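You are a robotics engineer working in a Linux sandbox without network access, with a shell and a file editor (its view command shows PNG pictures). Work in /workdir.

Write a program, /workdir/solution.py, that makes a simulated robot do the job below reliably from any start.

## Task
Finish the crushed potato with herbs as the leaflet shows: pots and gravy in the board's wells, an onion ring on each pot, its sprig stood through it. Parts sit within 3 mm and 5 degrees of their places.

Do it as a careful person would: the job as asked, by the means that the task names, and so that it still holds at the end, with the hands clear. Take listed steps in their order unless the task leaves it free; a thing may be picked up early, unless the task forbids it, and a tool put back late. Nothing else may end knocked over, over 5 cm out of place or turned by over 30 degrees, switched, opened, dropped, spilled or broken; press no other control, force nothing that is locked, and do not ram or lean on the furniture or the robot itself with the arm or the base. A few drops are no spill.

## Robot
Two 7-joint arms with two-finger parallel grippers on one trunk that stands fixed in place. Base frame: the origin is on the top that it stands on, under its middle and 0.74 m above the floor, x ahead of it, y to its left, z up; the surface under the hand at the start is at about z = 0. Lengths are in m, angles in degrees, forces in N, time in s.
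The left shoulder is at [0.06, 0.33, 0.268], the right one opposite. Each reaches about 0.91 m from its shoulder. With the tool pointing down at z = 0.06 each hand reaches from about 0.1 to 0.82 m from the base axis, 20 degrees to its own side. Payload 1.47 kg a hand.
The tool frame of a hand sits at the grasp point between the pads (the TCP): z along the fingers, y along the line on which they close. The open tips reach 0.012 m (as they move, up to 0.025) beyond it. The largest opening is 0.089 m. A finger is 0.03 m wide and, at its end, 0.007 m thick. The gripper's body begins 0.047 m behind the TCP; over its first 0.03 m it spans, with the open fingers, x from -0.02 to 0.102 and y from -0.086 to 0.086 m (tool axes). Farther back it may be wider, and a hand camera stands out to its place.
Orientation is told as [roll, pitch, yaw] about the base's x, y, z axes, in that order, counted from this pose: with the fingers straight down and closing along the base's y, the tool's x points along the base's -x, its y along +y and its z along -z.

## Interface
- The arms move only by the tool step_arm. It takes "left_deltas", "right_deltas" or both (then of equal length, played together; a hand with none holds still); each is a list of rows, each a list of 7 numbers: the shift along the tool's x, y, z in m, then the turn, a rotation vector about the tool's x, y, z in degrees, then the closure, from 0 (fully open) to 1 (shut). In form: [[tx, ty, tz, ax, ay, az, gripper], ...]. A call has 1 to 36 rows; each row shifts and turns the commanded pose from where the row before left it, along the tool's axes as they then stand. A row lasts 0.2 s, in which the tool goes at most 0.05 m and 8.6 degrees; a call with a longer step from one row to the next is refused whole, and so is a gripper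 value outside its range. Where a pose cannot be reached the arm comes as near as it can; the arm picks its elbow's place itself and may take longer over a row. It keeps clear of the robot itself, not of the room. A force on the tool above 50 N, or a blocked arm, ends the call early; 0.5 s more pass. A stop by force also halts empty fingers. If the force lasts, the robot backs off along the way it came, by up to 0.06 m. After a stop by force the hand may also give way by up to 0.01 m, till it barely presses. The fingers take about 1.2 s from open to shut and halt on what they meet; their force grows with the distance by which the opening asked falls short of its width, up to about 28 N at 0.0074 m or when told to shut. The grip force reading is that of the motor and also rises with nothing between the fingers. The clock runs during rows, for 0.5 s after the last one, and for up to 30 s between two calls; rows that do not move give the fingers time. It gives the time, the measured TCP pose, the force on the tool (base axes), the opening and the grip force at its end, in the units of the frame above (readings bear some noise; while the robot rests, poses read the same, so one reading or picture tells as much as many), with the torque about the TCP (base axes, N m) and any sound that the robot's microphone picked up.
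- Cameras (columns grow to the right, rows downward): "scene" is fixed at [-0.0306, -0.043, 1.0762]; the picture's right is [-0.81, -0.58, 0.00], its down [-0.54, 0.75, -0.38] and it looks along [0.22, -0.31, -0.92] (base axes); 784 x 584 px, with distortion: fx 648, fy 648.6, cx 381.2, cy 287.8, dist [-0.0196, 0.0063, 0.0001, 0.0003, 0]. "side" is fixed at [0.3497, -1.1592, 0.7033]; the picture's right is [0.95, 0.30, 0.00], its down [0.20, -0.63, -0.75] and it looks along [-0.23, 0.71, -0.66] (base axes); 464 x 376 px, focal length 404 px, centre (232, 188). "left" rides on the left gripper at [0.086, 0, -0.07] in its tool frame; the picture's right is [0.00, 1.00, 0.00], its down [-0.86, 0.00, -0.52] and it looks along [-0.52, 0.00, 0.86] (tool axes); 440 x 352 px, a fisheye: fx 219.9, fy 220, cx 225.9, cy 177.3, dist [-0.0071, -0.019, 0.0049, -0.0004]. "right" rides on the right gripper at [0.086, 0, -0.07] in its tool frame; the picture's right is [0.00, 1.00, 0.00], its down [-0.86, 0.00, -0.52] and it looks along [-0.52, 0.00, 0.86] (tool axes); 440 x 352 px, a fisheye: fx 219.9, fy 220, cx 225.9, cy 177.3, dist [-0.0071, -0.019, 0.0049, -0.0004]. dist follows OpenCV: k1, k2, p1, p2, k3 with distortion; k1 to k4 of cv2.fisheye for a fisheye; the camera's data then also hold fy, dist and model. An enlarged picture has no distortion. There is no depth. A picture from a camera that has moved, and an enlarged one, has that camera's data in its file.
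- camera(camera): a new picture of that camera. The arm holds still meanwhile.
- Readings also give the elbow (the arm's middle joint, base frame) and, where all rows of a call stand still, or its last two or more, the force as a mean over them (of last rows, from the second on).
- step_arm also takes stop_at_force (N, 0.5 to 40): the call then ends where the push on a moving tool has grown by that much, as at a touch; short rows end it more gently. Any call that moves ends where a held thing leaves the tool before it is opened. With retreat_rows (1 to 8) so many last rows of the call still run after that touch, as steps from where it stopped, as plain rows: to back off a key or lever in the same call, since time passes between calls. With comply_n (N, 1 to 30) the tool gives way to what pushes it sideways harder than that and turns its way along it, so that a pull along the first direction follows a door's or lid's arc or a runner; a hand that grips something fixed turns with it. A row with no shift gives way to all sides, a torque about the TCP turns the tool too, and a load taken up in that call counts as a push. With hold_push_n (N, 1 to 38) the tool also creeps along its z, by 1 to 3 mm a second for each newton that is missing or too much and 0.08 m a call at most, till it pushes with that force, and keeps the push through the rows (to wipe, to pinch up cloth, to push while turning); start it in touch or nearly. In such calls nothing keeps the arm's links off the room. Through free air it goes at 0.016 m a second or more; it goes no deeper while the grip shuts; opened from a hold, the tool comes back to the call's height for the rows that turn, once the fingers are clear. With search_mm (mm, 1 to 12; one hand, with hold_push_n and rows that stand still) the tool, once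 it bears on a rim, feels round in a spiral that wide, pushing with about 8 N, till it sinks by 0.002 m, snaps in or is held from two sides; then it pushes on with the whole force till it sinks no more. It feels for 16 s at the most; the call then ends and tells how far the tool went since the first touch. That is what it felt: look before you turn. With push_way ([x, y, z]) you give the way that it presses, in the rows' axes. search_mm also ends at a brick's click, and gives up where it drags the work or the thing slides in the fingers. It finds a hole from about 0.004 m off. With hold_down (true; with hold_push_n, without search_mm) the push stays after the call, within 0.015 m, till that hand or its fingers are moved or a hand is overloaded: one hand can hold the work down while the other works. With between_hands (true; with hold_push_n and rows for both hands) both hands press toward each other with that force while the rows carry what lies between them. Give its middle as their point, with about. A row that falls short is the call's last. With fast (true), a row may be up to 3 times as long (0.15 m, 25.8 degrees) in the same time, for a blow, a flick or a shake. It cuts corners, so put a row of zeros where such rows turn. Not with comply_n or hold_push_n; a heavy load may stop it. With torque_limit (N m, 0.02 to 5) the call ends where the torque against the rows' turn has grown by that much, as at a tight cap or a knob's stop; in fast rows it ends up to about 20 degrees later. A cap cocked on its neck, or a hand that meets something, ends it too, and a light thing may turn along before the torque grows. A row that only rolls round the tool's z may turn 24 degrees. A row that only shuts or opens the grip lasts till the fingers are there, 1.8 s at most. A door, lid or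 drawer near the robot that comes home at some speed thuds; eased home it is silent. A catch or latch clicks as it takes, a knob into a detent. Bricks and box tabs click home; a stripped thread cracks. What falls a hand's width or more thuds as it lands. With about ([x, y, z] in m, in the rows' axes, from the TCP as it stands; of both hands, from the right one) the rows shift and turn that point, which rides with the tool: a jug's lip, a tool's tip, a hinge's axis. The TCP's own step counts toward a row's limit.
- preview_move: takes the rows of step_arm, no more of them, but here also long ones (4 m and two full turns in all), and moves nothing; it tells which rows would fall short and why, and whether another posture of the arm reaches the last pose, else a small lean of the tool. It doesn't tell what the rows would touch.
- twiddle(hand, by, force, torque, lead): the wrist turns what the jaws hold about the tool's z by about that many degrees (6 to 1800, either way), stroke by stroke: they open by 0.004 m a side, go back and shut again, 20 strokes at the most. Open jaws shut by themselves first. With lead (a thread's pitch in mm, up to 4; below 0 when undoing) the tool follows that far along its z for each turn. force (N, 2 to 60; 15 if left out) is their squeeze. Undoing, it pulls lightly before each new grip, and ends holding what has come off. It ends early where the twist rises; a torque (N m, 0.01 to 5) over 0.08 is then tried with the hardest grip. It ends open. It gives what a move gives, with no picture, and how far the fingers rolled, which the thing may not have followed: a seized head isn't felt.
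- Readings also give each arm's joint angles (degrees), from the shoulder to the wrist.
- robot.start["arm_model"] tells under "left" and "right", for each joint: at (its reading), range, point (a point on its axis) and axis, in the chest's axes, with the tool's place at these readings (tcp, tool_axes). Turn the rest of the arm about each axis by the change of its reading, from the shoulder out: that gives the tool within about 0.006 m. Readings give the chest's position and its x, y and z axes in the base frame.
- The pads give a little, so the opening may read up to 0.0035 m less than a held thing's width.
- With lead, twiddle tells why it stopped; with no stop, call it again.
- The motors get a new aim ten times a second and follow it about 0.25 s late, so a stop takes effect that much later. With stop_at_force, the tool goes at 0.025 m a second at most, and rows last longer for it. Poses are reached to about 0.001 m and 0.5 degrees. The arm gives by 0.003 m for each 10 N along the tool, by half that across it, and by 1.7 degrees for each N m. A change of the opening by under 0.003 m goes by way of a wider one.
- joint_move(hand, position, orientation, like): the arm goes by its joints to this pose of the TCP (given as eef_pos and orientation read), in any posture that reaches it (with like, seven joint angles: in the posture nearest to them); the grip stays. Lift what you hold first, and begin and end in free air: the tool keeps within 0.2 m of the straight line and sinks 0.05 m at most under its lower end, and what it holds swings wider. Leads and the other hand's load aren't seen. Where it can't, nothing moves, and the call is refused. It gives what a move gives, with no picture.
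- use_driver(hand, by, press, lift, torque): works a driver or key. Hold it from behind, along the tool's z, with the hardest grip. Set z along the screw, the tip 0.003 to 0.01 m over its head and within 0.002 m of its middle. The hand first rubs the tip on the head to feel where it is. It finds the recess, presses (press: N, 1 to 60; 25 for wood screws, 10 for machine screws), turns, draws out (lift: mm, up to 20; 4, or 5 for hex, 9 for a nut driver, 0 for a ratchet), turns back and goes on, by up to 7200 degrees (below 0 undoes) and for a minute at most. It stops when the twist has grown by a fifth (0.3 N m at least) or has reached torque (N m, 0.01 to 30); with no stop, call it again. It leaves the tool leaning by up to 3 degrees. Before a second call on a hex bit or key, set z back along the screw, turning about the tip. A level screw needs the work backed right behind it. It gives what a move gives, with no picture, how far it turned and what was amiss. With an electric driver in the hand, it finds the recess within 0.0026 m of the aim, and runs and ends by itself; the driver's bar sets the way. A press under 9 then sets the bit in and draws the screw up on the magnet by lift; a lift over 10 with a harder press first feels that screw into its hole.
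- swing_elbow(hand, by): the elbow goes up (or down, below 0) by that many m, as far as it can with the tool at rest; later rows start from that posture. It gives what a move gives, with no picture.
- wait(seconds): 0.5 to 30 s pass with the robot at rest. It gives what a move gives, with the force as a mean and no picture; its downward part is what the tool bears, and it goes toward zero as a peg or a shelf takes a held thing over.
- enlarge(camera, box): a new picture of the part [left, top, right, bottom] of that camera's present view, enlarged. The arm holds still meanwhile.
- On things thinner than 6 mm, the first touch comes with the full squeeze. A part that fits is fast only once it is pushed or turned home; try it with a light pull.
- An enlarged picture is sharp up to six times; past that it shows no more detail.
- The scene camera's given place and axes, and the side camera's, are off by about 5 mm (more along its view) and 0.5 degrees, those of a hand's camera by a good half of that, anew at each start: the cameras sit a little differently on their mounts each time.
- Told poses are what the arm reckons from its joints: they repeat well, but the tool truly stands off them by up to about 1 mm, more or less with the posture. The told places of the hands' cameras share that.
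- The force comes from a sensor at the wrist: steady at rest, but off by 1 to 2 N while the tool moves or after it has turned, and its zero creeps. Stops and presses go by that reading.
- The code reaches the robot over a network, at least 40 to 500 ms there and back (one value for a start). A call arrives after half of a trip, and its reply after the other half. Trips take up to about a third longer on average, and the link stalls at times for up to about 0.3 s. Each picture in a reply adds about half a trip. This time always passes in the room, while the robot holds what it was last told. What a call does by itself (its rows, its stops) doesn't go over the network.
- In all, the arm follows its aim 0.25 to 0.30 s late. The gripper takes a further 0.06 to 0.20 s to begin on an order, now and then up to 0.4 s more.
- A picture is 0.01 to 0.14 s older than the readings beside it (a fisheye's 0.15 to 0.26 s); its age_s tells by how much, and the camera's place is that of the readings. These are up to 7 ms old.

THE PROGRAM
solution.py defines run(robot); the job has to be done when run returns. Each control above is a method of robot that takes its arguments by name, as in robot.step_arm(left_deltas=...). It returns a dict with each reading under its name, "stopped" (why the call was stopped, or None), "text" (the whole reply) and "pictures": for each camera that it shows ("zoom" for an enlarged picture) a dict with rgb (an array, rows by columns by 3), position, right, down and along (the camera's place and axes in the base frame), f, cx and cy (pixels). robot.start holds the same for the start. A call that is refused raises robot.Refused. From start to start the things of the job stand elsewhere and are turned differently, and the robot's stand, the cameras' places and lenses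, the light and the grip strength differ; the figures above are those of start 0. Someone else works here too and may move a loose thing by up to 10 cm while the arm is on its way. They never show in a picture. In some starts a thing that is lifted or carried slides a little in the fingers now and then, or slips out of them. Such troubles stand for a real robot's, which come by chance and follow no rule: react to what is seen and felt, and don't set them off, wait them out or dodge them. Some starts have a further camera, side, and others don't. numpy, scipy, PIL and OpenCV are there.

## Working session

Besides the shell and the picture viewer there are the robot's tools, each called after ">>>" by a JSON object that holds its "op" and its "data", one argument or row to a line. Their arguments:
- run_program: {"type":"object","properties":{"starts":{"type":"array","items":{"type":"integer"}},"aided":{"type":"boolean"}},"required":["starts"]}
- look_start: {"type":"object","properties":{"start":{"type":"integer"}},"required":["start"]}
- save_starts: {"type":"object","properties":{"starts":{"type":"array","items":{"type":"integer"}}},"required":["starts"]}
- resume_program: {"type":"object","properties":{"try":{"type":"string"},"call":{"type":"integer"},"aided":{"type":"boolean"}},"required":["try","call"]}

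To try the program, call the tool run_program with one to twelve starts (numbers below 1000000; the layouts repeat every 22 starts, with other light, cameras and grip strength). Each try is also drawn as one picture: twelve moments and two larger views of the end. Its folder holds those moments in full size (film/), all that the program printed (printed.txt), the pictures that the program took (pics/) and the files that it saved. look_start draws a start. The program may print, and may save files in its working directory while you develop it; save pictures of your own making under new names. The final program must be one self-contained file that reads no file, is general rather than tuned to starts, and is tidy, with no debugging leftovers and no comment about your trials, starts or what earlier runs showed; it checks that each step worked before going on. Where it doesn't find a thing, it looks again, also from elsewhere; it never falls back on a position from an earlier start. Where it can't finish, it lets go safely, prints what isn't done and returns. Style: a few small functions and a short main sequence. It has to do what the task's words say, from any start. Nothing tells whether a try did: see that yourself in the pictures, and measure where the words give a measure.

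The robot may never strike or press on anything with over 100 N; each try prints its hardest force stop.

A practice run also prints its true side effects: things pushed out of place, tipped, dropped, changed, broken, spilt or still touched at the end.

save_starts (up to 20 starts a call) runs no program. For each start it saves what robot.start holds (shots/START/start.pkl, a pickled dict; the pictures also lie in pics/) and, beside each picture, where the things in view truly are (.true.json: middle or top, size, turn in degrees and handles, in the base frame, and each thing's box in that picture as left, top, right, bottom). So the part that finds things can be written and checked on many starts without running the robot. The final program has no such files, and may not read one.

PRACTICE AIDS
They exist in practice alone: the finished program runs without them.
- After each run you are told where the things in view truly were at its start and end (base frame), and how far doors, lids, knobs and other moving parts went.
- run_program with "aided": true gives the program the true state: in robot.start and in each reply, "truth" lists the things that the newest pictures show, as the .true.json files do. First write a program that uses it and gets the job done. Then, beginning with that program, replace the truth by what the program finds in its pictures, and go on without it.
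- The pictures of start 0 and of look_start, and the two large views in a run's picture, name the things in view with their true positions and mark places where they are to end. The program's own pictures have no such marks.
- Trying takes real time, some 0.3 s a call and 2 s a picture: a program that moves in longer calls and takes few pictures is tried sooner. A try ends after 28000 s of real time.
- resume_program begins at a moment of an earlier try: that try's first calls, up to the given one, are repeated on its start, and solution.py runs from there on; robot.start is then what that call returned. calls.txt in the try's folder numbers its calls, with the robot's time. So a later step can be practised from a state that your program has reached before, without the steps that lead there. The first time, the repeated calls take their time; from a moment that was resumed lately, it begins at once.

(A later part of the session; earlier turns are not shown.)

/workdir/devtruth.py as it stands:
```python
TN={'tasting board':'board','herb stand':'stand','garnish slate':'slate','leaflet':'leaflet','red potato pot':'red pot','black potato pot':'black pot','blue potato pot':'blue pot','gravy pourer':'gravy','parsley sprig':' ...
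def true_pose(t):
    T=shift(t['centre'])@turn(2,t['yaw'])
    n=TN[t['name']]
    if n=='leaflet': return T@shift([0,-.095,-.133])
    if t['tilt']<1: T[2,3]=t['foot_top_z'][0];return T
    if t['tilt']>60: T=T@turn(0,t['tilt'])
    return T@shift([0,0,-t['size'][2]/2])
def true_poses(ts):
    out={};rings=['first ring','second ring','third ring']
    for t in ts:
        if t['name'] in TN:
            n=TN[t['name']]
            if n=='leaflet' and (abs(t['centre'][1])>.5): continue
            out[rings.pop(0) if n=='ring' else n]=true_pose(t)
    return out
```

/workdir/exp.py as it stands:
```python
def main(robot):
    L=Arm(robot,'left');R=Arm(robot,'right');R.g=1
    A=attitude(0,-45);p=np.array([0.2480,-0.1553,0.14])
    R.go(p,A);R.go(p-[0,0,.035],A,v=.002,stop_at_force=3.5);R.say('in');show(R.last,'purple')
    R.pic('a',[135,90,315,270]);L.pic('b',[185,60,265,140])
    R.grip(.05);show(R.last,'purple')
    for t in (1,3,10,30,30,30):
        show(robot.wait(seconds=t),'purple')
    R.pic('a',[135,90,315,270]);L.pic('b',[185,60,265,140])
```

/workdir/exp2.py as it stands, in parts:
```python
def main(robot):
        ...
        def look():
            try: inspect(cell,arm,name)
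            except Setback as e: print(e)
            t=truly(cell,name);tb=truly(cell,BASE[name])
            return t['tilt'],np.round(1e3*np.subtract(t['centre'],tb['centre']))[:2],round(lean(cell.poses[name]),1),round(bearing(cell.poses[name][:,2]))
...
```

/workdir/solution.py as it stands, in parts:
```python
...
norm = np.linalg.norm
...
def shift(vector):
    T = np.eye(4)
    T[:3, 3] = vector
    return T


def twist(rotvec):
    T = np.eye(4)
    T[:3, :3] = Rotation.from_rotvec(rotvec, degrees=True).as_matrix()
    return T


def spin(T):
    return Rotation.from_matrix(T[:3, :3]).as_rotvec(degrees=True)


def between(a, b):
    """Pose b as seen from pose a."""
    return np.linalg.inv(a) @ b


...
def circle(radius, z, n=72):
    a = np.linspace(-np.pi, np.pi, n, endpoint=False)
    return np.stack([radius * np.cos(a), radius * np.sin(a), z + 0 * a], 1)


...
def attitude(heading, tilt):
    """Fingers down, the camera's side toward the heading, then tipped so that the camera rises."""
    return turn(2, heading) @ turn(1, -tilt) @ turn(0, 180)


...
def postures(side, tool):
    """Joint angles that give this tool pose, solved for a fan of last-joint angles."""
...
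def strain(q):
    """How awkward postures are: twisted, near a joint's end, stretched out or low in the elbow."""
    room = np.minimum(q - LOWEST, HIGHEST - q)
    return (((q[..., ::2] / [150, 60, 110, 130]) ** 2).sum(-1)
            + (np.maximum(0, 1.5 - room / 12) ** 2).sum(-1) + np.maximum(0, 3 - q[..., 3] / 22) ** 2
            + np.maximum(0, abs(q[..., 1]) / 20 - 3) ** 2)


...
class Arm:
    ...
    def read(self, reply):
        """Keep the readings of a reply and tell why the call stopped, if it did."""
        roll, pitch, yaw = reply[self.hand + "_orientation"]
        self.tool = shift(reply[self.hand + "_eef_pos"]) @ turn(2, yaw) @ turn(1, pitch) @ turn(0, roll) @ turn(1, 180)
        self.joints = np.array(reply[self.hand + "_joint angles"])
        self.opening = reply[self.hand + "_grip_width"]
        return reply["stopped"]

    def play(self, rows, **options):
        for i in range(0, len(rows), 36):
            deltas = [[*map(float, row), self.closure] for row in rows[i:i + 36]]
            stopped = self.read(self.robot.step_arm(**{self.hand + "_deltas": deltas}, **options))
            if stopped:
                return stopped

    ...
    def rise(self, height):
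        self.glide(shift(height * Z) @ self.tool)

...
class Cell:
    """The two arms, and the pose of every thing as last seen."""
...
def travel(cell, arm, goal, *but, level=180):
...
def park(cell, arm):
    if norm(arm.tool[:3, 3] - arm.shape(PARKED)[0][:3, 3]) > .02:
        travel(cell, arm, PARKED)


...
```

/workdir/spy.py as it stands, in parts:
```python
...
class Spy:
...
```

```bash
cd /workdir && python - <<'E'
s=open('exp2.py').read()
a=s.index("      except Setback as e: print(e)\n        t=truly")
b=s.index("      except Setback as e:\n        print('setback'")
open('exp2.py','w').write(s[:a]+s[b:])
E
cat src/*.py devtruth.py spy.py exp2.py > solution.py && OMP_NUM_THREADS=1 python -c "import solution; print('ok')"; cat p2.txt | tail -20; cat dry.py offline.py vis.py ed.py common.py
```

```text
ok
    [ 77. -50.   6. 157.  14.  55. -24.] [0.072 0.016 0.263] [ 0.342  0.    -0.94 ] 0.0384 21 49 [-0.07  0.    0.32  0.04] 0.0384 180 0.07100000000000001
    [ 83.   8.   9. 129.  -2.  44. -33.] [ 0.046 -0.129  0.11 ] [-0.  0. -1.] 0.0162 45 49 [-0.07  0.    0.36  0.04] 0.0162 180 0.07100000000000001
1 ['FAIL red pot no clear way for the left arm', 'parsley 5.1 True'] [137] 66
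2 ['parsley 5.0 True'] [144] 108
3 [] [148] 62
4 ['parsley 7.0 False'] [156] 108
5 ['parsley 5.1 False'] [142] 179
6 ['parsley 5.4 True'] [129] 86
7 [] [141] 114
8 [] [127] 101
9 ['basil 5.4 True'] [125] 96
10 ['second ring 6.0 True'] [130] 96
13 ['parsley 12.2 False'] [177] 82
exec(open("offline.py").read())
N=[0]
def swing(s,q): s.joints=q;s.tool=forward(s.side,q)[0];N[0]+=1
def glide(s,goal,touch=None):
    q=postures(s.side,goal)
    if len(q): s.joints=q[norm(q-s.joints,axis=1).argmin()]
    s.tool=goal
def grip(s,o): s.closure=1-o/OPEN;s.opening=o or W[0]
Arm.swing,Arm.glide,Arm.grip=swing,glide,grip
Arm.view=lambda s,p=None:View({},s.tool@MOUNT)
W=[0]
def recheck(*a): pass
def sight_in_hand(cell,arm,name,w=0):
    if KINDS[name] in SPRIGS:
        try: two_views(cell,cell.other(arm),name,name,arm.view())
        except Setback as e: out.append('NOWATCH '+str(e))
    return True
_route=route
def route(arm,goal,ob,level):
    try: return _route(arm,goal,ob,level)
    except Setback:
        for q in (arm.joints,goal):
            t,s=arm.shape(q);D=cdist(s[:,:3],ob[:,:3])-ob[:,3]-s[:,3:];D[-12:-9]=9;i,j=np.unravel_index(D.argmin(),D.shape)
            print('   ',q.round(),t[:3,3],t[2,:3],round(clearance(s,ob),4),i,len(s),ob[j],D.min().round(4),level,arm.opening)
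        raise
for n in map(int,sys.argv[1:]):
    c=fake_cell(n);t=time.time();out=[];N[0]=0
    P=c.poses;c.poses={}
    for arm in c.arms: arm.rise(max(0,.35-arm.tool[2,3]))
    overview(c,0);c.poses=P
    todo=list(PARTS)
    for p in PARTS:
        if p not in P: out.append('missing '+p);P[p]=shift([.3,0,-1])
    while todo:
        name,move=next_move(c,[p for p in todo if STEP[p]==STEP[todo[0]]]);W[0]=KINDS[name].width
        arm=move.arm or c.arms[int(c.poses[name][1,3]<0)]
        try:
            park(c,c.other(arm));two_views(c,arm,name)
            if move.cost>AWKWARD: move=choose_move(c,name)
            if move.cost==np.inf: raise Setback('no plan')
            pick(c,name,move);put(c,name,move)
            if move.cost>5 or not move.final: out.append(f'{name} {move.cost:.1f} {move.final}')
            if not move.final: c.poses[name]=move.goal;continue
            c.poses[name]=c.place(name);park(c,c.other(move.arm));two_views(c,move.arm,name)
        except Setback as e:
            out.append(f'FAIL {name} {e}');c.poses[name]=c.place(name)
            for a in c.arms: a.load=None;a.swing(PARKED)
        todo.remove(name)
    print(n,out,N,round(time.time()-t),flush=True)
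from common import *
import time,sys
np.set_printoptions(precision=3,suppress=True,linewidth=170)
exec(''.join(open(f).read() for f in sorted(glob.glob('/workdir/src/*.py')))+open('/workdir/devtruth.py').read())
class Fake:
    def __init__(s,n): s.start=load(n)
    def camera(s,camera): return s.start
def fake_cell(n):
    c=Cell(Fake(n)); c.poses=true_poses(truth(n))
    if n+22<40:
        for k,v in true_poses(truth(n+22)).items(): c.poses.setdefault(k,v)
    return c
exec(open('/workdir/offline.py').read())
import os
def logs(pat='011_*'): return [(f.split('/')[-2],pickle.load(open(f,'rb'))) for p in pat.split() for f in sorted(glob.glob(f'/workdir/runs/{p}/log.pkl'))]
def calib(pics):
    vs=[View(p,MOUNT) for p in pics]
    for v in vs: v.screen=np.array([[9,9,9,.01]]);v.slack=1e-5
    T,q=fit(vs,FINGERS,np.eye(4),np.eye(4),np.array([.003,.003,.003,.3,.3,.3]))
    return T,q,vs
def mounts(L): return {h:np.linalg.inv(calib([v[0] for v in L[0]['views'] if v[0]['hand']==h])[0])@MOUNT for h in ('left','right')}
def views_of(l,M):
    out=[]
    for p,pose,screen in l['views']:
        v=View(p,pose@between(l['mounts'][p['hand']=='right'],M[p['hand']]));v.screen=screen;out.append(v)
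    return out
def overlay(v,items,k=1,gamma=1):
    im=cv2.resize((255*(v.picture['rgb']/255.)**gamma).astype('u1'),None,fx=k,fy=k,interpolation=cv2.INTER_CUBIC)
    for kind,T,col in items:
        line=outline(kind.edges,apply(np.linalg.inv(T),v.eye));P=apply(T,line[0]);P=P[v.shows(P)]
        for u in v.project(P): cv2.circle(im,tuple(np.rint(((u+.5)*k-.5)*8).astype(int).tolist()),6,col,-1,cv2.LINE_AA,3)
    return im
def truly(l,name):
    key='ring' if 'ring' in name else name
    return min((t for t in l['truth'] if TN.get(t['name'])==key),key=lambda t:norm(t['centre']-l['poses'].get(name,np.eye(4))[:3,3]))
def middle(T,t): return apply(T,[0,0,t['size'][2]/2])
def everything(pat='011_* 009_*'):
    MM=pickle.load(open('mounts.pkl','rb')) if os.path.exists('mounts.pkl') else {}
    for n,L in logs(pat):
        if n not in MM: MM[n]=mounts(L);pickle.dump(MM,open('mounts.pkl','wb'))
        for i,l in enumerate(L): yield n,i,l,MM[n]
def fitw(im,w=400,h=400):
    k=min(w/im.shape[1],h/im.shape[0]);return cv2.resize(im,None,fx=k,fy=k,interpolation=cv2.INTER_AREA)
def label(im,s): im=im.copy();cv2.putText(im,s,(3,14),0,.45,(0,0,0),3);cv2.putText(im,s,(3,14),0,.45,(255,255,0),1);return im
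CELL=fake_cell(0)
def replay(l):
    vs=[]
    for p,pose,screen,slip,slack in l['views']:
        v=View(p,pose.copy(),slack);v.screen=screen;v.slip=slip;vs.append(v)
    CELL.poses=dict(l['poses']);return vs
def crop(v,name,T,size=260,gamma=.7,pad=15):
    u=v.project(apply(T,np.vstack(KINDS[name].edges)[:,:3]));c=(u.min(0)+u.max(0))/2;h=(u.max(0)-u.min(0)).max()/2+pad;k=3
    im=overlay(v,[(KINDS[name],T,(255,0,0))],k,gamma);return fitw(cv2.getRectSubPix(im,(int(2*h*k),)*2,tuple((c*k).tolist())),size,size)
def sub(f,a,b):
    f='/workdir/'+(f if '.' in f else __import__('glob').glob(f'src/{f}_*.py')[0])
    s=open(f).read(); assert s.count(a)==1,(f,a,s.count(a)); open(f,'w').write(s.replace(a,b))
def span(f,a,b,new):
    f='/workdir/'+(f if '.' in f else __import__('glob').glob(f'src/{f}_*.py')[0])
    s=open(f).read(); i=s.index(a); j=s.index(b,i) if b else len(s); open(f,'w').write(s[:i]+new+s[j:])
import pickle,json,glob,numpy as np,cv2
def load(n): return pickle.load(open(f'/workdir/shots/{n}/start.pkl','rb'))
def truth(n):
    out=[]
    for f in glob.glob(f'/workdir/shots/{n}/pics/*.true.json'):
        for t in json.load(open(f))['things']:
            if not any(o['name']==t['name'] and o['centre']==t['centre'] for o in out): out.append(t)
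    return sorted(out,key=lambda t:t['name'])
def save(name,rgb): cv2.imwrite(name,np.ascontiguousarray(rgb[...,::-1]))
def grid(ims,nc):
    h=max(i.shape[0] for i in ims);w=max(i.shape[1] for i in ims)
    nr=(len(ims)+nc-1)//nc
    o=np.zeros((nr*h,nc*w,3),np.uint8)
    for k,i in enumerate(ims): o[k//nc*h:k//nc*h+i.shape[0],k%nc*w:k%nc*w+i.shape[1]]=i
    return o
def project(p,X):
    d=np.asarray(X,float)-p['position']; x=d@p['right'];y=d@p['down'];z=d@p['along']
    k=p.get('dist'); m=p.get('model')
    if m=='fisheye':
        r=np.hypot(x,y)+1e-12; t=np.arctan2(r,z); t2=t*t
        s=t*(1+t2*(k[0]+t2*(k[1]+t2*(k[2]+t2*k[3]))))/r; a=x*s;b=y*s
    else:
        a=x/z;b=y/z
        if m:
            r2=a*a+b*b; s=1+r2*(k[0]+r2*(k[1]+r2*k[4]))
            a,b=a*s+2*k[2]*a*b+k[3]*(r2+2*a*a), b*s+k[2]*(r2+2*b*b)+2*k[3]*a*b
    return np.stack([a*p['f']+p['cx'],b*p.get('fy',p['f'])+p['cy']],-1)
def sample(p,X,i=cv2.INTER_CUBIC):
    uv=project(p,X).astype('f4'); return cv2.remap(p['rgb'],uv[...,0],uv[...,1],i)
```

>>> {"op": "run_program", "data": {
  "starts": [17,21,3,11],
  "aided": true
}}

```text
start 17: the program ran to its end; ended at 928 s after 394 calls; force stops 0; side effects: none; picture: runs/020_start17/film.png
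truly, at the start (base frame, m): tasting board middle [0.215, 0.038, 0.015], turned -88.0 degrees; red potato pot middle [0.42, 0.361, 0.023], turned 16.0 degrees; onion ring middle [0.408, -0.336, 0.006], turned 130.0 degrees; parsley sprig middle [0.274, -0.479, 0.017], turned 13.0 degrees; black potato pot middle [0.359, 0.018, 0.023], turned 68.0 degrees; onion ring middle [0.207, -0.458, 0.006], turned -76.0 degrees; purple basil sprig middle [0.208, -0.216, 0.022], turned -140.0 degrees; blue potato pot middle [0.362, 0.208, 0.023], turned -152.0 degrees; onion ring middle [0.069, -0.195, 0.006], turned -12.0 degrees; rosemary sprig middle [0.307, -0.215, 0.058], turned -94.0 degrees; gravy pourer middle [0.17, 0.311, 0.03], turned 113.0 degrees; herb stand middle [0.302, -0.272, 0.014], turned -94.0 degrees; leaflet middle [0.533, -0.027, 0.133], turned -94.0 degrees; garnish slate middle [0.204, -0.281, 0.003], turned -86.0 degrees
truly, at the end (base frame, m): tasting board middle [0.215, 0.038, 0.015], turned -88.0 degrees; red potato pot middle [0.42, 0.361, 0.023], turned 16.0 degrees; onion ring middle [0.408, -0.336, 0.006], turned 130.0 degrees; parsley sprig middle [0.358, 0.21, 0.061], turned 163.0 degrees; black potato pot middle [0.359, 0.018, 0.023], turned 68.0 degrees; onion ring middle [0.207, -0.458, 0.006], turned -76.0 degrees; purple basil sprig middle [0.355, 0.02, 0.063], turned 160.0 degrees; blue potato pot middle [0.362, 0.209, 0.023], turned -152.0 degrees; onion ring middle [0.069, -0.195, 0.006], turned -12.0 degrees; rosemary sprig middle [0.424, 0.364, 0.071], turned -28.0 degrees; gravy pourer middle [0.17, 0.311, 0.03], turned 113.0 degrees; leaflet middle [0.533, -0.027, 0.133], turned -94.0 degrees; post sleeve middle [0.352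, 0.798, 0.101], turned -90.0 degrees; herb stand middle [0.302, -0.273, 0.014], turned -95.0 degrees; garnish slate middle [0.204, -0.281, 0.003], turned -86.0 degrees; skewer middle [0.354, 0.963, 0.081], turned -90.0 degrees

start 21: the program ran to its end; ended at 518 s after 239 calls; force stops 0; side effects: none; picture: runs/020_start21/film.png
truly, at the start (base frame, m): tasting board middle [0.305, 0.208, 0.015], turned 87.0 degrees; red potato pot middle [0.177, 0.46, 0.023], turned 110.0 degrees; onion ring middle [0.156, 0.204, 0.006], turned -60.0 degrees; parsley sprig middle [0.09, 0.094, 0.017], turned -125.0 degrees; black potato pot middle [0.147, 0.58, 0.023], turned -36.0 degrees; onion ring middle [0.14, -0.133, 0.01], turned 23.0 degrees; purple basil sprig middle [0.426, 0.153, 0.016], turned -4.0 degrees; blue potato pot middle [0.442, 0.553, 0.023], turned 4.0 degrees; onion ring middle [0.241, -0.302, 0.006], turned -129.0 degrees; rosemary sprig middle [0.347, -0.027, 0.058], turned -82.0 degrees; gravy pourer middle [0.348, 0.47, 0.03], turned 102.0 degrees; herb stand middle [0.354, -0.084, 0.014], turned -82.0 degrees; leaflet middle [0.599, 0.175, 0.133], turned -97.0 degrees; garnish slate middle [0.192, -0.135, 0.003], turned -68.0 degrees
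truly, at the end (base frame, m): tasting board middle [0.305, 0.208, 0.015], turned 87.0 degrees; red potato pot middle [0.178, 0.46, 0.023], turned 110.0 degrees; onion ring middle [0.156, 0.204, 0.006], turned -60.0 degrees; parsley sprig middle [0.176, 0.464, 0.061], turned -58.0 degrees; black potato pot middle [0.147, 0.58, 0.023], turned -36.0 degrees; onion ring middle [0.14, -0.133, 0.01], turned 23.0 degrees; purple basil sprig middle [0.147, 0.576, 0.063], turned -49.0 degrees; blue potato pot middle [0.442, 0.553, 0.023], turned 4.0 degrees; onion ring middle [0.241, -0.302, 0.006], turned -129.0 degrees; rosemary sprig middle [0.429, 0.423, 0.011], turned 171.0 degrees; gravy pourer middle [0.348, 0.47, 0.03], turned 102.0 degrees; sea salt box middle [0.127, -0.635, 0.009], turned -84.0 degrees; gravy stock box middle [0.227, -0.625, 0.009], turned -84.0 degrees; post sleeve middle [0.402, 0.948, 0.101], turned -90.0 degrees; skewer middle [0.404, 0.993, 0.081], turned -90.0 degrees; herb rub tin middle [0.327, -0.63, 0.009], turned -90.0 degrees

start 3: the program ran to its end; ended at 899 s after 401 calls; force stops 0; side effects: none; picture: runs/020_start3/film.png
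truly, at the start (base frame, m): tasting board middle [0.257, 0.05, 0.015], turned -88.0 degrees; red potato pot middle [0.21, 0.385, 0.023], turned 19.0 degrees; onion ring middle [0.168, -0.311, 0.011], turned -63.0 degrees; parsley sprig middle [0.461, -0.103, 0.017], turned -176.0 degrees; black potato pot middle [0.403, 0.166, 0.023], turned -97.0 degrees; onion ring middle [0.389, -0.033, 0.006], turned 86.0 degrees; purple basil sprig middle [0.116, -0.183, 0.016], turned -149.0 degrees; blue potato pot middle [0.408, 0.041, 0.023], turned 63.0 degrees; onion ring middle [0.451, -0.404, 0.006], turned 166.0 degrees; rosemary sprig middle [0.358, -0.193, 0.058], turned -90.0 degrees; gravy pourer middle [0.302, 0.368, 0.03], turned -47.0 degrees; leaflet middle [0.577, 0.17, 0.133], turned -88.0 degrees; herb stand middle [0.357, -0.25, 0.014], turned -90.0 degrees; garnish slate middle [0.225, -0.258, 0.003], turned -105.0 degrees
truly, at the end (base frame, m): tasting board middle [0.257, 0.05, 0.015], turned -88.0 degrees; red potato pot middle [0.21, 0.385, 0.023], turned 19.0 degrees; onion ring middle [0.168, -0.311, 0.011], turned -63.0 degrees; parsley sprig middle [0.211, 0.389, 0.061], turned -52.0 degrees; black potato pot middle [0.403, 0.166, 0.023], turned -97.0 degrees; onion ring middle [0.389, -0.033, 0.006], turned 86.0 degrees; purple basil sprig middle [0.403, 0.17, 0.063], turned -39.0 degrees; blue potato pot middle [0.408, 0.041, 0.023], turned 63.0 degrees; onion ring middle [0.451, -0.404, 0.006], turned 166.0 degrees; rosemary sprig middle [0.412, 0.044, 0.071], turned -59.0 degrees; gravy pourer middle [0.302, 0.368, 0.03], turned -47.0 degrees; leaflet middle [0.577, 0.17, 0.133], turned -88.0 degrees; sea salt box middle [0.127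, -0.735, 0.009], turned -84.0 degrees; gravy stock box middle [0.227, -0.725, 0.009], turned -84.0 degrees; herb rub tin middle [0.327, -0.73, 0.009], turned -90.0 degrees; herb stand middle [0.357, -0.25, 0.014], turned -90.0 degrees

start 11: the program ran to its end; ended at 830 s after 374 calls; force stops 0; side effects: none; picture: runs/020_start11/film.png
truly, at the start (base frame, m): tasting board middle [0.282, 0.17, 0.015], turned -90.0 degrees; red potato pot middle [0.295, 0.421, 0.023], turned -40.0 degrees; onion ring middle [0.395, -0.331, 0.006], turned 61.0 degrees; parsley sprig middle [0.407, 0.031, 0.017], turned 151.0 degrees; black potato pot middle [0.165, 0.286, 0.023], turned -1.0 degrees; onion ring middle [0.108, -0.113, 0.006], turned -170.0 degrees; purple basil sprig middle [0.504, -0.132, 0.016], turned 24.0 degrees; blue potato pot middle [0.111, 0.204, 0.023], turned 57.0 degrees; onion ring middle [0.245, -0.185, 0.012], turned 91.0 degrees; rosemary sprig middle [0.36, -0.12, 0.058], turned -98.0 degrees; gravy pourer middle [0.401, 0.3, 0.03], turned 99.0 degrees; leaflet middle [0.591, 0.227, 0.133], turned -80.0 degrees; herb stand middle [0.352, -0.176, 0.014], turned -97.0 degrees
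truly, at the end (base frame, m): tasting board middle [0.282, 0.17, 0.015], turned -90.0 degrees; red potato pot middle [0.295, 0.422, 0.023], turned -40.0 degrees; onion ring middle [0.395, -0.331, 0.006], turned 61.0 degrees; parsley sprig middle [0.107, 0.203, 0.061], turned -179.0 degrees; black potato pot middle [0.167, 0.286, 0.023], turned -1.0 degrees; onion ring middle [0.108, -0.113, 0.006], turned -170.0 degrees; purple basil sprig middle [0.163, 0.286, 0.063], turned -90.0 degrees; blue potato pot middle [0.111, 0.204, 0.023], turned 57.0 degrees; onion ring middle [0.245, -0.185, 0.012], turned 91.0 degrees; rosemary sprig middle [0.292, 0.424, 0.071], turned -14.0 degrees; gravy pourer middle [0.401, 0.3, 0.03], turned 99.0 degrees; leaflet middle [0.591, 0.227, 0.133], turned -80.0 degrees; garnish slate middle [0.238, -0.161, 0.003], turned -101.0 degrees
```

```bash
cd /workdir && for d in runs/020_*; do echo == $d; cat $d/printed.txt | sed 's/  *$//' | cut -c1-200; done
```

```text
== runs/020_start11
rosemary 2 [ 0.6 10. ] 7 [4. 3.] 6.8 33 -> 2 [-2. -1.] 1.8 -142
rosemary 2.8 [-0.6 10. ] 7 [-2.  5.] 7.4 115 -> 2 [ 1. -2.] 2.1 -63
rosemary 1.2 [-1.7 10. ] 7 [-1.  4.] 6.9 96 -> 7 [4. 2.] 7.1 30
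rosemary 2 [-1.7 20. ] 7 [4. 2.] 7.1 30 -> 4 [-3.  2.] 3.9 144
parsley 2.8 [ 1.5 30. ] 7 [-4. -2.] 7.1 -152 -> 5 [3. 0.] 5.4 -4
parsley 1.2 [ 1.1 30. ] 5 [3. 0.] 5.4 -4 -> 4 [-2.  2.] 3.4 138
parsley 2 [ 1.2 30. ] 7 [3. 1.] 7.1 13 -> 4 [-3.  0.] 3.6 -169
parsley 2.8 [ 0.8 30. ] 7 [1. 4.] 7.0 64 -> 7 [-4. -1.] 6.7 -170
setback basil no room for the hand

== runs/020_start17
rosemary 2 [ 1.1 10. ] 7 [ 5. -1.] 7.3 -6 -> 7 [-3. -4.] 5.5 -136
rosemary 2.8 [0.8 0. ] 7 [-3. -4.] 5.5 -136 -> 7 [5. 0.] 6.3 5
rosemary 1.2 [-1.9 10. ] 7 [5. 0.] 6.3 5 -> 7 [ 0. -5.] 5.4 -89
rosemary 2 [1.7 0. ] 7 [ 0. -5.] 5.4 -89 -> 7 [4. 3.] 6.9 43
parsley 2.8 [0.9 0. ] 7 [-1. -3.] 6.5 -107 -> 7 [3. 1.] 6.6 19
parsley 1.2 [-2.1 10. ] 7 [3. 1.] 6.6 19 -> 1 [-2.  0.] 1.1 166
parsley 2 [1.4 0. ] 7 [-4.  1.] 6.9 172 -> 7 [3. 2.] 6.9 36
parsley 2.8 [1. 0.] 7 [3. 2.] 6.9 36 -> 7 [-4.  1.] 6.9 167
basil 1.2 [-0.7 10. ] 7 [ 1. -4.] 6.6 -71 -> 7 [ 3. -2.] 5.5 -36
basil 2 [-1.4 10. ] 7 [ 3. -2.] 5.5 -36 -> 7 [-1. -4.] 6.9 -101
basil 2.8 [ 1.3 10. ] 7 [-1. -4.] 6.9 -101 -> 4 [0. 3.] 4.4 85
basil 1.2 [-0.9 10. ] 7 [-1.  4.] 7.0 94 -> 7 [-4.  2.] 7.0 153

== runs/020_start21
  STOP 87.7 stopped (left hand): the held thing left the tool; the commanded pose is now the measured one
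setback rosemary stopped (left hand): the held thing left the tool; the commanded pose is now the measured one
parsley 2 [-0.7 20. ] 5 [-2.  2.] 3.9 134 -> 5 [-2. -2.] 4.8 -113
parsley 2.8 [ 0.5 30. ] 5 [-2. -2.] 4.8 -113 -> 7 [-2.  3.] 5.8 123
parsley 1.2 [ 1.5 20. ] 7 [-2.  3.] 5.8 123 -> 6 [-2. -2.] 5.3 -120
parsley 2 [ 0.9 40. ] 6 [-2. -2.] 5.3 -120 -> 7 [-2.  4.] 5.8 116
basil 2.8 [ 1.4 10. ] 7 [3. 2.] 6.2 47 -> 7 [-4. -1.] 6.2 -167
basil 1.2 [-1.4 10. ] 7 [-4. -1.] 6.2 -167 -> 1 [ 1. -1.] 0.1 -95
basil 2 [ 2.3 10. ] 5 [ 1. -4.] 4.7 -74 -> 7 [-3.  2.] 6.6 146
basil 2.8 [ 1.4 10. ] 7 [-3.  2.] 6.6 146 -> 6 [ 0. -4.] 5.7 -81

== runs/020_start3
rosemary 1.2 [-2.2 10. ] 7 [0. 5.] 7.5 94 -> 5 [4. 1.] 4.7 24
rosemary 2 [ 1.2 10. ] 5 [4. 1.] 4.7 24 -> 7 [-4.  2.] 7.4 146
rosemary 2.8 [-0.4  0. ] 7 [-4.  2.] 7.4 146 -> 3 [ 3. -1.] 2.4 -14
rosemary 1.2 [-2.2  0. ] 7 [ 4. -3.] 6.7 -41 -> 6 [4. 3.] 6.2 37
parsley 2 [-2.1 30. ] 7 [ 4. -1.] 6.7 -11 -> 7 [ 2. -3.] 6.4 -63
parsley 2.8 [ 1.1 20. ] 7 [ 2. -3.] 6.4 -63 -> 7 [1. 4.] 6.7 75
parsley 1.2 [-1. 30.] 7 [1. 4.] 6.7 75 -> 7 [4. 1.] 6.8 8
parsley 2 [-2.4 40. ] 7 [4. 1.] 6.8 8 -> 7 [1. 4.] 6.5 68
basil 2.8 [-0.6  0. ] 7 [-3.  2.] 6.8 143 -> 6 [4. 1.] 6.2 12
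basil 1.2 [-0.7  0. ] 6 [4. 1.] 6.2 12 -> 7 [0. 4.] 6.7 101
basil 2 [1. 0.] 7 [0. 4.] 6.7 101 -> 7 [ 4. -2.] 6.7 -29
basil 2.8 [1.2 0. ] 7 [ 4. -2.] 6.7 -29 -> 7 [0. 4.] 6.9 101
```

```bash
cd /workdir && ls *.py && cat > exp3.py <<'E'
def main(robot):
    cell=Cell(robot);arm=cell.arms[1]
    for a in cell.arms: a.rise(max(0,.35-a.tool[2,3]))
    park(cell,cell.arms[0])
    rng=np.random.default_rng(1)
    for tilt in (0,40):
        tool=shift([.28,-.05,.22])@attitude(40,tilt);q=postures(-1,tool);travel(cell,arm,q[strain(q).argmin()])
        cmd=arm.tool
        def go(step,n,still=0):
            nonlocal cmd
            rows=[np.r_[step[:3,3],spin(step)]/n]*n+[np.zeros(6)]*still
            arm.play(rows)
            for r in rows: cmd=cmd@shift(r[:3])@twist(r[3:])
        for k in range(9):
            d=circle(.003,0,7)[3*k%7];goal=shift(d)@arm.tool@twist(rng.normal(size=3)*(k%2));out=[]
            go(between(arm.tool,goal),[1,4,16][k%3])
            for j in range(4):
                out.append(str((1e3*(arm.tool-goal)[:3,3]).round(1))+'%.1f'%norm(spin(between(goal,arm.tool))))
                if j==0: c=(1e3*(arm.tool-cmd)[:3,3]).round(1);go(np.eye(4),5)
                elif j<3: go(between(arm.tool,goal),2)
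            print(tilt,[1,4,16][k%3],(1e3*d).round(1)[:2],'cmd',c,*out)
def run(robot):
    try: main(Spy(robot))
    except Exception: print(traceback.format_exc())
E
cat src/*.py devtruth.py spy.py exp3.py > solution.py && OMP_NUM_THREADS=1 python -c "import solution; print('ok')"; for d in runs/019_* ; do echo == $d; cat $d/printed.txt | sed 's/  *$//' | cut -c1-170|head -14; done
```

```text
common.py
dev_aided.py
devtruth.py
dry.py
ed.py
exp.py
exp2.py
kin0.py
lib0.py
offline.py
plantest.py
shape.py
solution.py
spy.py
t.py
t2.py
vis.py
ok
== runs/019_start11
Traceback (most recent call last):
  File "solution.py", line 1086
    t=truly(cell,name);tb=truly(cell,BASE[name])
IndentationError: unexpected indent
== runs/019_start17
Traceback (most recent call last):
  File "solution.py", line 1086
    t=truly(cell,name);tb=truly(cell,BASE[name])
IndentationError: unexpected indent
== runs/019_start21
Traceback (most recent call last):
  File "solution.py", line 1086
    t=truly(cell,name);tb=truly(cell,BASE[name])
IndentationError: unexpected indent
== runs/019_start3
Traceback (most recent call last):
  File "solution.py", line 1086
    t=truly(cell,name);tb=truly(cell,BASE[name])
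IndentationError: unexpected indent
```

>>> {"op": "run_program", "data": {
  "starts": [3],
  "aided": true
}}

```text
start 3: the program ran to its end; ended at 129 s after 80 calls; force stops 0; side effects: none; picture: runs/021_start3/film.png
truly, at the start (base frame, m): tasting board middle [0.257, 0.05, 0.015], turned -88.0 degrees; red potato pot middle [0.21, 0.385, 0.023], turned 19.0 degrees; onion ring middle [0.168, -0.311, 0.011], turned -63.0 degrees; parsley sprig middle [0.461, -0.103, 0.017], turned -176.0 degrees; black potato pot middle [0.403, 0.166, 0.023], turned -97.0 degrees; onion ring middle [0.389, -0.033, 0.006], turned 86.0 degrees; purple basil sprig middle [0.116, -0.183, 0.016], turned -149.0 degrees; blue potato pot middle [0.408, 0.041, 0.023], turned 63.0 degrees; onion ring middle [0.451, -0.404, 0.006], turned 166.0 degrees; rosemary sprig middle [0.358, -0.193, 0.058], turned -90.0 degrees; gravy pourer middle [0.302, 0.368, 0.03], turned -47.0 degrees; leaflet middle [0.577, 0.17, 0.133], turned -88.0 degrees; herb stand middle [0.357, -0.25, 0.014], turned -90.0 degrees; garnish slate middle [0.225, -0.258, 0.003], turned -105.0 degrees
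truly, at the end (base frame, m): tasting board middle [0.257, 0.05, 0.015], turned -88.0 degrees; red potato pot middle [0.21, 0.385, 0.023], turned 19.0 degrees; onion ring middle [0.168, -0.311, 0.011], turned -63.0 degrees; parsley sprig middle [0.461, -0.103, 0.017], turned -176.0 degrees; black potato pot middle [0.403, 0.166, 0.023], turned -97.0 degrees; onion ring middle [0.389, -0.033, 0.006], turned 86.0 degrees; purple basil sprig middle [0.116, -0.183, 0.016], turned -149.0 degrees; blue potato pot middle [0.408, 0.041, 0.023], turned 63.0 degrees; onion ring middle [0.451, -0.404, 0.006], turned 166.0 degrees; rosemary sprig middle [0.358, -0.193, 0.058], turned -90.0 degrees; gravy pourer middle [0.302, 0.368, 0.03], turned -47.0 degrees; herb stand middle [0.357, -0.25, 0.014], turned -90.0 degrees; garnish slate middle [0.225, -0.258, 0.003], turned -105.0 degrees; leaflet middle [0.577, 0.17, 0.133], turned -88.0 degrees; post sleeve middle [0.402, 0.848, 0.101], turned -90.0 degrees
0 1 [-3. -0.] cmd [0.  0.1 0.3] [0.  0.1 0.3]0.0 [0.2 0.  0.2]0.0 [0.2 0.  0.2]0.0 [-0.9  0.1 -0.7]0.0
0 4 [ 2.7 -1.3] cmd [ 0.2 -0.2 -0. ] [ 0.7 -0.3  0.3]0.1 [ 0.6 -0.4  0.3]0.1 [-0.7  0.7  0.1]0.1 [ 0.6 -0.2  0.1]0.1
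0 16 [-1.9  2.3] cmd [-0.5 -0.1  0.3] [-0.5 -0.3  0.1]0.0 [-0.4 -0.3  0.1]0.0 [ 0.6  0.9 -0.1]0.0 [-0.5 -0.3 -0.1]0.0
0 1 [ 0.7 -2.9] cmd [-0.7  0.  -0.1] [-0.3 -0.4 -0.2]0.3 [-0.3 -0.2  0. ]0.3 [ 0.8 -0.1  0.1]0.3 [-0.6 -0.2 -0.2]0.3
0 4 [0.7 2.9] cmd [-0.3  0.9  0.3] [0.1 1.  0.3]0.0 [0.  0.9 0.1]0.0 [ 0.  -0.1  0.1]0.0 [ 0.  -0.   0.2]0.0
0 16 [-1.9 -2.3] cmd [-1.1  1.6  0.1] [-0.8  0.9 -0.3]0.3 [-0.7  1.  -0.3]0.3 [ 0.5 -0.2  1. ]0.3 [-0.8 -0.2 -0.6]0.4
0 1 [2.7 1.3] cmd [-1.   1.2  0.1] [ 0.4 -0.2 -0.4]0.0 [ 0.3 -0.2 -0.3]0.0 [ 0.3 -0.2 -0.3]0.0 [0.1 1.  1.1]0.1
0 4 [-3. -0.] cmd [-0.9  1.4  0.4] [-0.2 -0.6 -0.6]0.2 [-0.2 -0.6 -0.6]0.3 [-0.3  0.4 -0.7]0.3 [ 0.8 -0.7  0.4]0.2
0 16 [ 2.7 -1.3] cmd [-1.   1.8 -0.2] [-0.6  0.7 -0.3]0.0 [-0.6  0.7 -0.3]0.0 [ 0.6 -0.2  0.7]0.0 [-0.4 -0.5 -0.3]0.0
40 1 [-3. -0.] cmd [-0.2 -0.   0.1] [-0.2  0.   0.1]0.1 [-0.1 -0.2 -0.1]0.1 [-0.1 -0.2 -0.2]0.1 [ 0.8  0.9 -0.4]0.1
40 4 [ 2.7 -1.3] cmd [-0.6  0.4 -0.3] [-1.2 -0.1  0.4]0.2 [-1.1 -0.2  0.4]0.3 [0.9 0.2 0.2]0.5 [-0.1 -0.4 -0.1]0.2
40 16 [-1.9  2.3] cmd [-0.2 -0.2 -0.6] [-0.5 -0.2 -0.4]0.0 [-0.5 -0.2 -0.4]0.0 [-0.5 -0.2 -0.4]0.0 [ 0.7 -0.3  0.6]0.0
40 1 [ 0.7 -2.9] cmd [-0.5  0.2 -0.4] [-0.4  0.9  0. ]0.5 [-0.6  0.8 -0.3]0.5 [ 0.7 -0.3  0.7]0.4 [-0.8 -0.4 -0.5]0.3
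40 4 [0.7 2.9] cmd [ 0.3 -0.1 -0.5] [1.  0.5 0. ]0.1 [ 0.9  0.5 -0.1]0.1 [ 0.   0.6 -0.1]0.1 [ 0.1 -0.5 -0.2]0.1
40 16 [-1.9 -2.3] cmd [ 0.4  0.5 -0.4] [-0.   0.5  0.5]0.3 [-0.   0.5  0.5]0.3 [-0.4 -0.1 -0.4]0.5 [-0.3  0.2  1.2]0.4
40 1 [2.7 1.3] cmd [-0.1  0.3  0.1] [ 0.3 -0.4 -0.3]0.1 [ 0.2 -0.3 -0.2]0.1 [ 0.2 -0.3 -0.2]0.1 [0.1 0.9 0.9]0.1
40 4 [-3. -0.] cmd [ 0.2  0.8 -0.2] [ 0.1 -0.2 -1.1]0.3 [ 0.1 -0.1 -1.1]0.3 [ 0.2 -0.1  0. ]0.2 [ 0.2 -0.2 -0.2]0.2
40 16 [ 2.7 -1.3] cmd [-0.  -0.   0.7] [-0.6 -0.6  1.1]0.1 [-0.6 -0.5  1.2]0.0 [0.5 0.6 0. ]0.0 [-0.6 -0.5  0.2]0.1
```

```bash
cd /workdir && cat runs/021_*/printed.txt; for d in runs/018_* ; do echo == $d; cat $d/printed.txt | sed 's/  *$//' | cut -c1-150|head -9; done; grep -n "v=" exp.py
```

```text
0 1 [-3. -0.] cmd [0.  0.1 0.3] [0.  0.1 0.3]0.0 [0.2 0.  0.2]0.0 [0.2 0.  0.2]0.0 [-0.9  0.1 -0.7]0.0
0 4 [ 2.7 -1.3] cmd [ 0.2 -0.2 -0. ] [ 0.7 -0.3  0.3]0.1 [ 0.6 -0.4  0.3]0.1 [-0.7  0.7  0.1]0.1 [ 0.6 -0.2  0.1]0.1
0 16 [-1.9  2.3] cmd [-0.5 -0.1  0.3] [-0.5 -0.3  0.1]0.0 [-0.4 -0.3  0.1]0.0 [ 0.6  0.9 -0.1]0.0 [-0.5 -0.3 -0.1]0.0
0 1 [ 0.7 -2.9] cmd [-0.7  0.  -0.1] [-0.3 -0.4 -0.2]0.3 [-0.3 -0.2  0. ]0.3 [ 0.8 -0.1  0.1]0.3 [-0.6 -0.2 -0.2]0.3
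0 4 [0.7 2.9] cmd [-0.3  0.9  0.3] [0.1 1.  0.3]0.0 [0.  0.9 0.1]0.0 [ 0.  -0.1  0.1]0.0 [ 0.  -0.   0.2]0.0
0 16 [-1.9 -2.3] cmd [-1.1  1.6  0.1] [-0.8  0.9 -0.3]0.3 [-0.7  1.  -0.3]0.3 [ 0.5 -0.2  1. ]0.3 [-0.8 -0.2 -0.6]0.4
0 1 [2.7 1.3] cmd [-1.   1.2  0.1] [ 0.4 -0.2 -0.4]0.0 [ 0.3 -0.2 -0.3]0.0 [ 0.3 -0.2 -0.3]0.0 [0.1 1.  1.1]0.1
0 4 [-3. -0.] cmd [-0.9  1.4  0.4] [-0.2 -0.6 -0.6]0.2 [-0.2 -0.6 -0.6]0.3 [-0.3  0.4 -0.7]0.3 [ 0.8 -0.7  0.4]0.2
0 16 [ 2.7 -1.3] cmd [-1.   1.8 -0.2] [-0.6  0.7 -0.3]0.0 [-0.6  0.7 -0.3]0.0 [ 0.6 -0.2  0.7]0.0 [-0.4 -0.5 -0.3]0.0
40 1 [-3. -0.] cmd [-0.2 -0.   0.1] [-0.2  0.   0.1]0.1 [-0.1 -0.2 -0.1]0.1 [-0.1 -0.2 -0.2]0.1 [ 0.8  0.9 -0.4]0.1
40 4 [ 2.7 -1.3] cmd [-0.6  0.4 -0.3] [-1.2 -0.1  0.4]0.2 [-1.1 -0.2  0.4]0.3 [0.9 0.2 0.2]0.5 [-0.1 -0.4 -0.1]0.2
40 16 [-1.9  2.3] cmd [-0.2 -0.2 -0.6] [-0.5 -0.2 -0.4]0.0 [-0.5 -0.2 -0.4]0.0 [-0.5 -0.2 -0.4]0.0 [ 0.7 -0.3  0.6]0.0
40 1 [ 0.7 -2.9] cmd [-0.5  0.2 -0.4] [-0.4  0.9  0. ]0.5 [-0.6  0.8 -0.3]0.5 [ 0.7 -0.3  0.7]0.4 [-0.8 -0.4 -0.5]0.3
40 4 [0.7 2.9] cmd [ 0.3 -0.1 -0.5] [1.  0.5 0. ]0.1 [ 0.9  0.5 -0.1]0.1 [ 0.   0.6 -0.1]0.1 [ 0.1 -0.5 -0.2]0.1
40 16 [-1.9 -2.3] cmd [ 0.4  0.5 -0.4] [-0.   0.5  0.5]0.3 [-0.   0.5  0.5]0.3 [-0.4 -0.1 -0.4]0.5 [-0.3  0.2  1.2]0.4
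40 1 [2.7 1.3] cmd [-0.1  0.3  0.1] [ 0.3 -0.4 -0.3]0.1 [ 0.2 -0.3 -0.2]0.1 [ 0.2 -0.3 -0.2]0.1 [0.1 0.9 0.9]0.1
40 4 [-3. -0.] cmd [ 0.2  0.8 -0.2] [ 0.1 -0.2 -1.1]0.3 [ 0.1 -0.1 -1.1]0.3 [ 0.2 -0.1  0. ]0.2 [ 0.2 -0.2 -0.2]0.2
40 16 [ 2.7 -1.3] cmd [-0.  -0.   0.7] [-0.6 -0.6  1.1]0.1 [-0.6 -0.5  1.2]0.0 [0.5 0.6 0. ]0.0 [-0.6 -0.5  0.2]0.1
== runs/018_start11
rosemary v 1 True True [0.5 1.2 1. ] [ 2.  -0.6  1.1] 1.1 [-0.3, -0.2, 0.3] tilt 1 7 7 [-3.  3.] y [ 0.9 -0.5] seen 2.7
rosemary v 2 True True [-0.2 -0.5  1.6] [-0.3  0.   1.5] 0.3 [0.1, 0.0, 0.4] tilt 1 7 7 [ 3. -3.] y [ 0.9 -0.5] seen 2.5
rosemary v 0 True True [0.7 0.4 1.4] [ 1.2 -1.2  1.4] 2.2 [-0.2, 0.0, 0.4] tilt 2 7 7 [5. 1.] y [ 0.9 -0.5] seen 2.8
parsley v 1 True True [0.4 0.2 2.1] [ 2.1 -1.3  2.2] 1.1 [-0.1, 0.3, 0.5] tilt 1 7 7 [ 0. -4.] y [-0.3  0.9] seen 2.4
parsley v 2 True True [-0.1 -0.2  0.8] [-0.  -0.8  1. ] 0.2 [0.2, 0.5, 0.1] tilt 2 7 7 [ 2. -4.] y [-0.9  0.5] seen 2.8
parsley v 0 True True [-0.9 -0.5  1. ] [-1.9  0.4  0.7] 2.3 [0.1, 0.6, 0.7] tilt 3 3 3 [ 0. -2.] y [-0.9  0.5] seen 1.9
basil v 1 True True [ 0.2 -0.2  2.1] [ 0.2 -1.8  1.9] 1.1 [0.1, -0.1, 0.6] tilt 1 2 2 [-1. -2.] y [-0.3 -0.9] seen 1.6
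basil v 2 True True [ 0.6 -0.3  0.6] [0.5 0.1 0.5] 0.1 [0.1, -0.3, 0.5] tilt 0 7 7 [-3.  3.] y [ 0. -1.] seen 2.6
basil v 0 True True [ 0.  -0.6 -0.1] [-0.2 -1.9 -0.2] 2.1 [0.4, 0.2, 0.8] tilt 4 6 6 [-3.  0.] y [ 0. -1.] seen 2.2
== runs/018_start17
rosemary v 1 True True [-0.6 -0.1  1.1] [ 0.1 -1.9  1. ] 1.1 [-0.2, 0.1, 0.5] tilt 1 1 1 [ 1. -2.] y [ 0.6 -0.8] seen 1.4
rosemary v 2 True True [0.  0.2 1.3] [0.6 0.5 1.6] 0.1 [-0.1, 0.0, 0.0] tilt 1 7 7 [ 5. -1.] y [-0.6 -0.8] seen 2.8
rosemary v 0 True True [ 0.2  0.5 -0.9] [-0.6 -1.6 -0.9] 2.2 [-0.1, 0.0, 0.3] tilt 3 7 7 [ 3. -4.] y [ 0.6 -0.8] seen 2.5
parsley v 1 True True [ 1.2 -0.1  0.1] [-1.1  1.1  0. ] 1.4 [-0.1, 0.5, 0.6] tilt 1 2 2 [ 1. -2.] y [0.3 0.9] seen 1.7
parsley v 2 True True [ 0.2 -0.4  0.8] [-0.   0.7  0.8] 0.2 [0.0, 0.1, 0.2] tilt 1 6 6 [4. 0.] y [-0.6 -0.8] seen 2.6
parsley v 0 True True [0.  0.4 0.7] [1.1 1.2 0.8] 2.5 [-0.1, 0.0, 0.5] tilt 5 6 6 [ 2. -2.] y [-0.9 -0.5] seen 2.3
basil v 1 True True [0.8 0.3 1. ] [ 0.1 -2.1  1. ] 1.3 [-0.1, -0.3, 0.3] tilt 1 7 7 [1. 4.] y [ 0.9 -0.5] seen 2.8
basil v 2 True True [-0.2 -0.5 -0.1] [-0.3 -0.2 -0.1] 0.4 [-0.2, 0.1, 0.2] tilt 2 7 7 [-2.  4.] y [-1.  -0.2] seen 2.6
basil v 0 True True [-0.9  1.   1.2] [-0.4 -1.9  1.1] 2.3 [-0.2, -0.3, -0.2] tilt 4 7 7 [4. 2.] y [ 0.9 -0.5] seen 2.7
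== runs/018_start21
rosemary v 1 True True [0.1 0.4 0. ] [ 1.7 -1.6 -0.2] 1.2 [0.0, 0.1, 0.4] tilt 2 2 2 [ 2. -1.] y [ 0.6 -0.8] seen 1.5
rosemary v 2 True True [-1.3 -0.5  1. ] [ 0.7 -0.   1.1] 0.3 [-0.2, -0.3, 0.3] tilt 0 6 6 [-4. -3.] y [ 0.6 -0.8] seen 2.8
rosemary v 0 True True [-0.9 -1.   0.3] [ 0.6 -1.3  0.1] 2.3 [0.5, 0.2, 0.2] tilt 3 3 3 [ 1. -3.] y [ 0.6 -0.8] seen 1.9
parsley v 1 True True [-0.3  0.2  0.6] [-1.8 -0.8  0.4] 1.5 [0.2, 0.2, 0.2] tilt 2 2 2 [ 1. -1.] y [ 0.3 -0.9] seen 1.5
parsley v 2 True True [ 0.1 -0.   1. ] [0.  0.4 0.9] 0.3 [0.3, 0.0, 0.7] tilt 2 6 6 [1. 3.] y [1.  0.2] seen 2.4
parsley v 0 True True [-0.2 -0.4  1.2] [-1.4 -0.8  1.4] 2.1 [-0.2, 0.1, 0.3] tilt 3 7 7 [ 4. -1.] y [ 1.  -0.2] seen 2.6
basil v 1 True True [ 0.3 -0.1 -0.3] [ 1.4 -0.5 -0.2] 1.0 [0.2, -0.1, 0.6] tilt 2 5 5 [1. 2.] y [1.  0.2] seen 2.0
it is not where it was
basil v 2 True True [1.  0.9 0.8] [ 0.1 -0.4  1. ] 0.2 [-0.2, -0.2, 0.5] tilt 2 7 7 [1. 3.] y [ 1.  -0.2] seen 1.6
== runs/018_start3
rosemary v 0 True True [-0.8 -0.6  1.2] [-0.5 -1.4  1.1] 2.1 [0.2, 0.2, 0.2] tilt 2 2 2 [ 2. -1.] y [ 0.6 -0.8] seen 1.7
rosemary v 1 True True [-0.1  0.5  0.4] [-2.4 -0.   0.1] 1.2 [-0.2, 0.5, 0.0] tilt 1 1 1 [-1. -2.] y [-0.9 -0.5] seen 1.5
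rosemary v 2 True True [-0.6  0.9  1.2] [-0.2 -0.1  1.4] 0.3 [-0.1, -0.3, 0.3] tilt 0 7 7 [4. 3.] y [ 0.6 -0.8] seen 2.7
parsley v 0 True True [0.7 0.7 0.2] [-0.  -1.3  0.3] 2.3 [0.2, -0.2, 0.7] tilt 3 3 3 [ 0. -2.] y [-0. -1.] seen 1.6
parsley v 1 True True [0.9 0.6 1. ] [-0.  -1.4  0.9] 1.4 [-0.5, -0.3, 0.5] tilt 2 2 2 [ 0. -1.] y [ 1.  -0.2] seen 1.4
parsley v 2 True True [-0.3 -0.   0.8] [0.1 0.8 0.6] 0.2 [0.2, 0.3, 0.5] tilt 1 7 7 [ 4. -1.] y [ 1.  -0.2] seen 2.4
basil v 0 True True [0.5 0.2 0.5] [0.7 1.5 0.4] 2.5 [0.1, -0.4, 0.5] tilt 3 4 4 [ 0. -3.] y [-0.6 -0.8] seen 1.6
basil v 1 True True [-0.6  0.4  1. ] [ 1.8 -0.4  1. ] 1.4 [0.7, -0.2, 0.2] tilt 2 7 7 [ 4. -2.] y [ 0.3 -0.9] seen 2.7
basil v 2 True True [ 0.1 -0.9  1.1] [-0.1  0.1  1. ] 0.2 [-0.1, 0.1, 0.3] tilt 3 2 2 [ 2. -1.] y [ 0.3 -0.9] seen 1.7
== runs/018_start7
rosemary v 2 True True [-0.5 -0.5  1. ] [-0.2 -0.4  1. ] 0.2 [0.1, -0.1, 0.3] tilt 1 7 7 [4. 2.] y [-0.6 -0.8] seen 3.1
rosemary v 0 True True [-1.2  0.1  1.3] [1.  1.4 1.2] 2.1 [-0.1, 0.1, 0.5] tilt 5 7 7 [ 4. -2.] y [ 0.6 -0.8] seen 2.6
rosemary v 1 True True [0.2 1.3 1.7] [0.7 2.4 1.7] 1.0 [0.0, 0.3, 0.3] tilt 1 7 7 [4. 3.] y [-0.6 -0.8] seen 2.6
setback parsley it has been moved
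parsley v 2 True True [-0.7  0.1  0.8] [ 0.  -1.   0.7] 0.3 [0.1, 0.1, 0.5] tilt 1 4 4 [2. 1.] y [ 1.  -0.2] seen 2.2
parsley v 0 True True [ 0.4 -0.4  1. ] [1.1 1.2 0.8] 2.1 [-0.2, -0.4, 0.4] tilt 3 7 7 [2. 3.] y [ 1.  -0.2] seen 2.9
setback basil the fingers met something on the way down
basil v 1 True True [0.1 0.2 0.9] [ 1.9 -0.3  1. ] 1.4 [0.2, 0.0, 0.3] tilt 1 5 5 [4. 0.] y [-1.   0.2] seen 2.1
basil v 2 True True [-0.3  0.4  1.5] [0.6 0.7 1.7] 0.1 [-0.1, 0.4, 0.4] tilt 3 3 3 [ 2. -1.] y [-1.   0.2] seen 1.4
4:    R.go(p,A);R.go(p-[0,0,.035],A,v=.002,stop_at_force=3.5);R.say('in');show(R.last,'purple')
```

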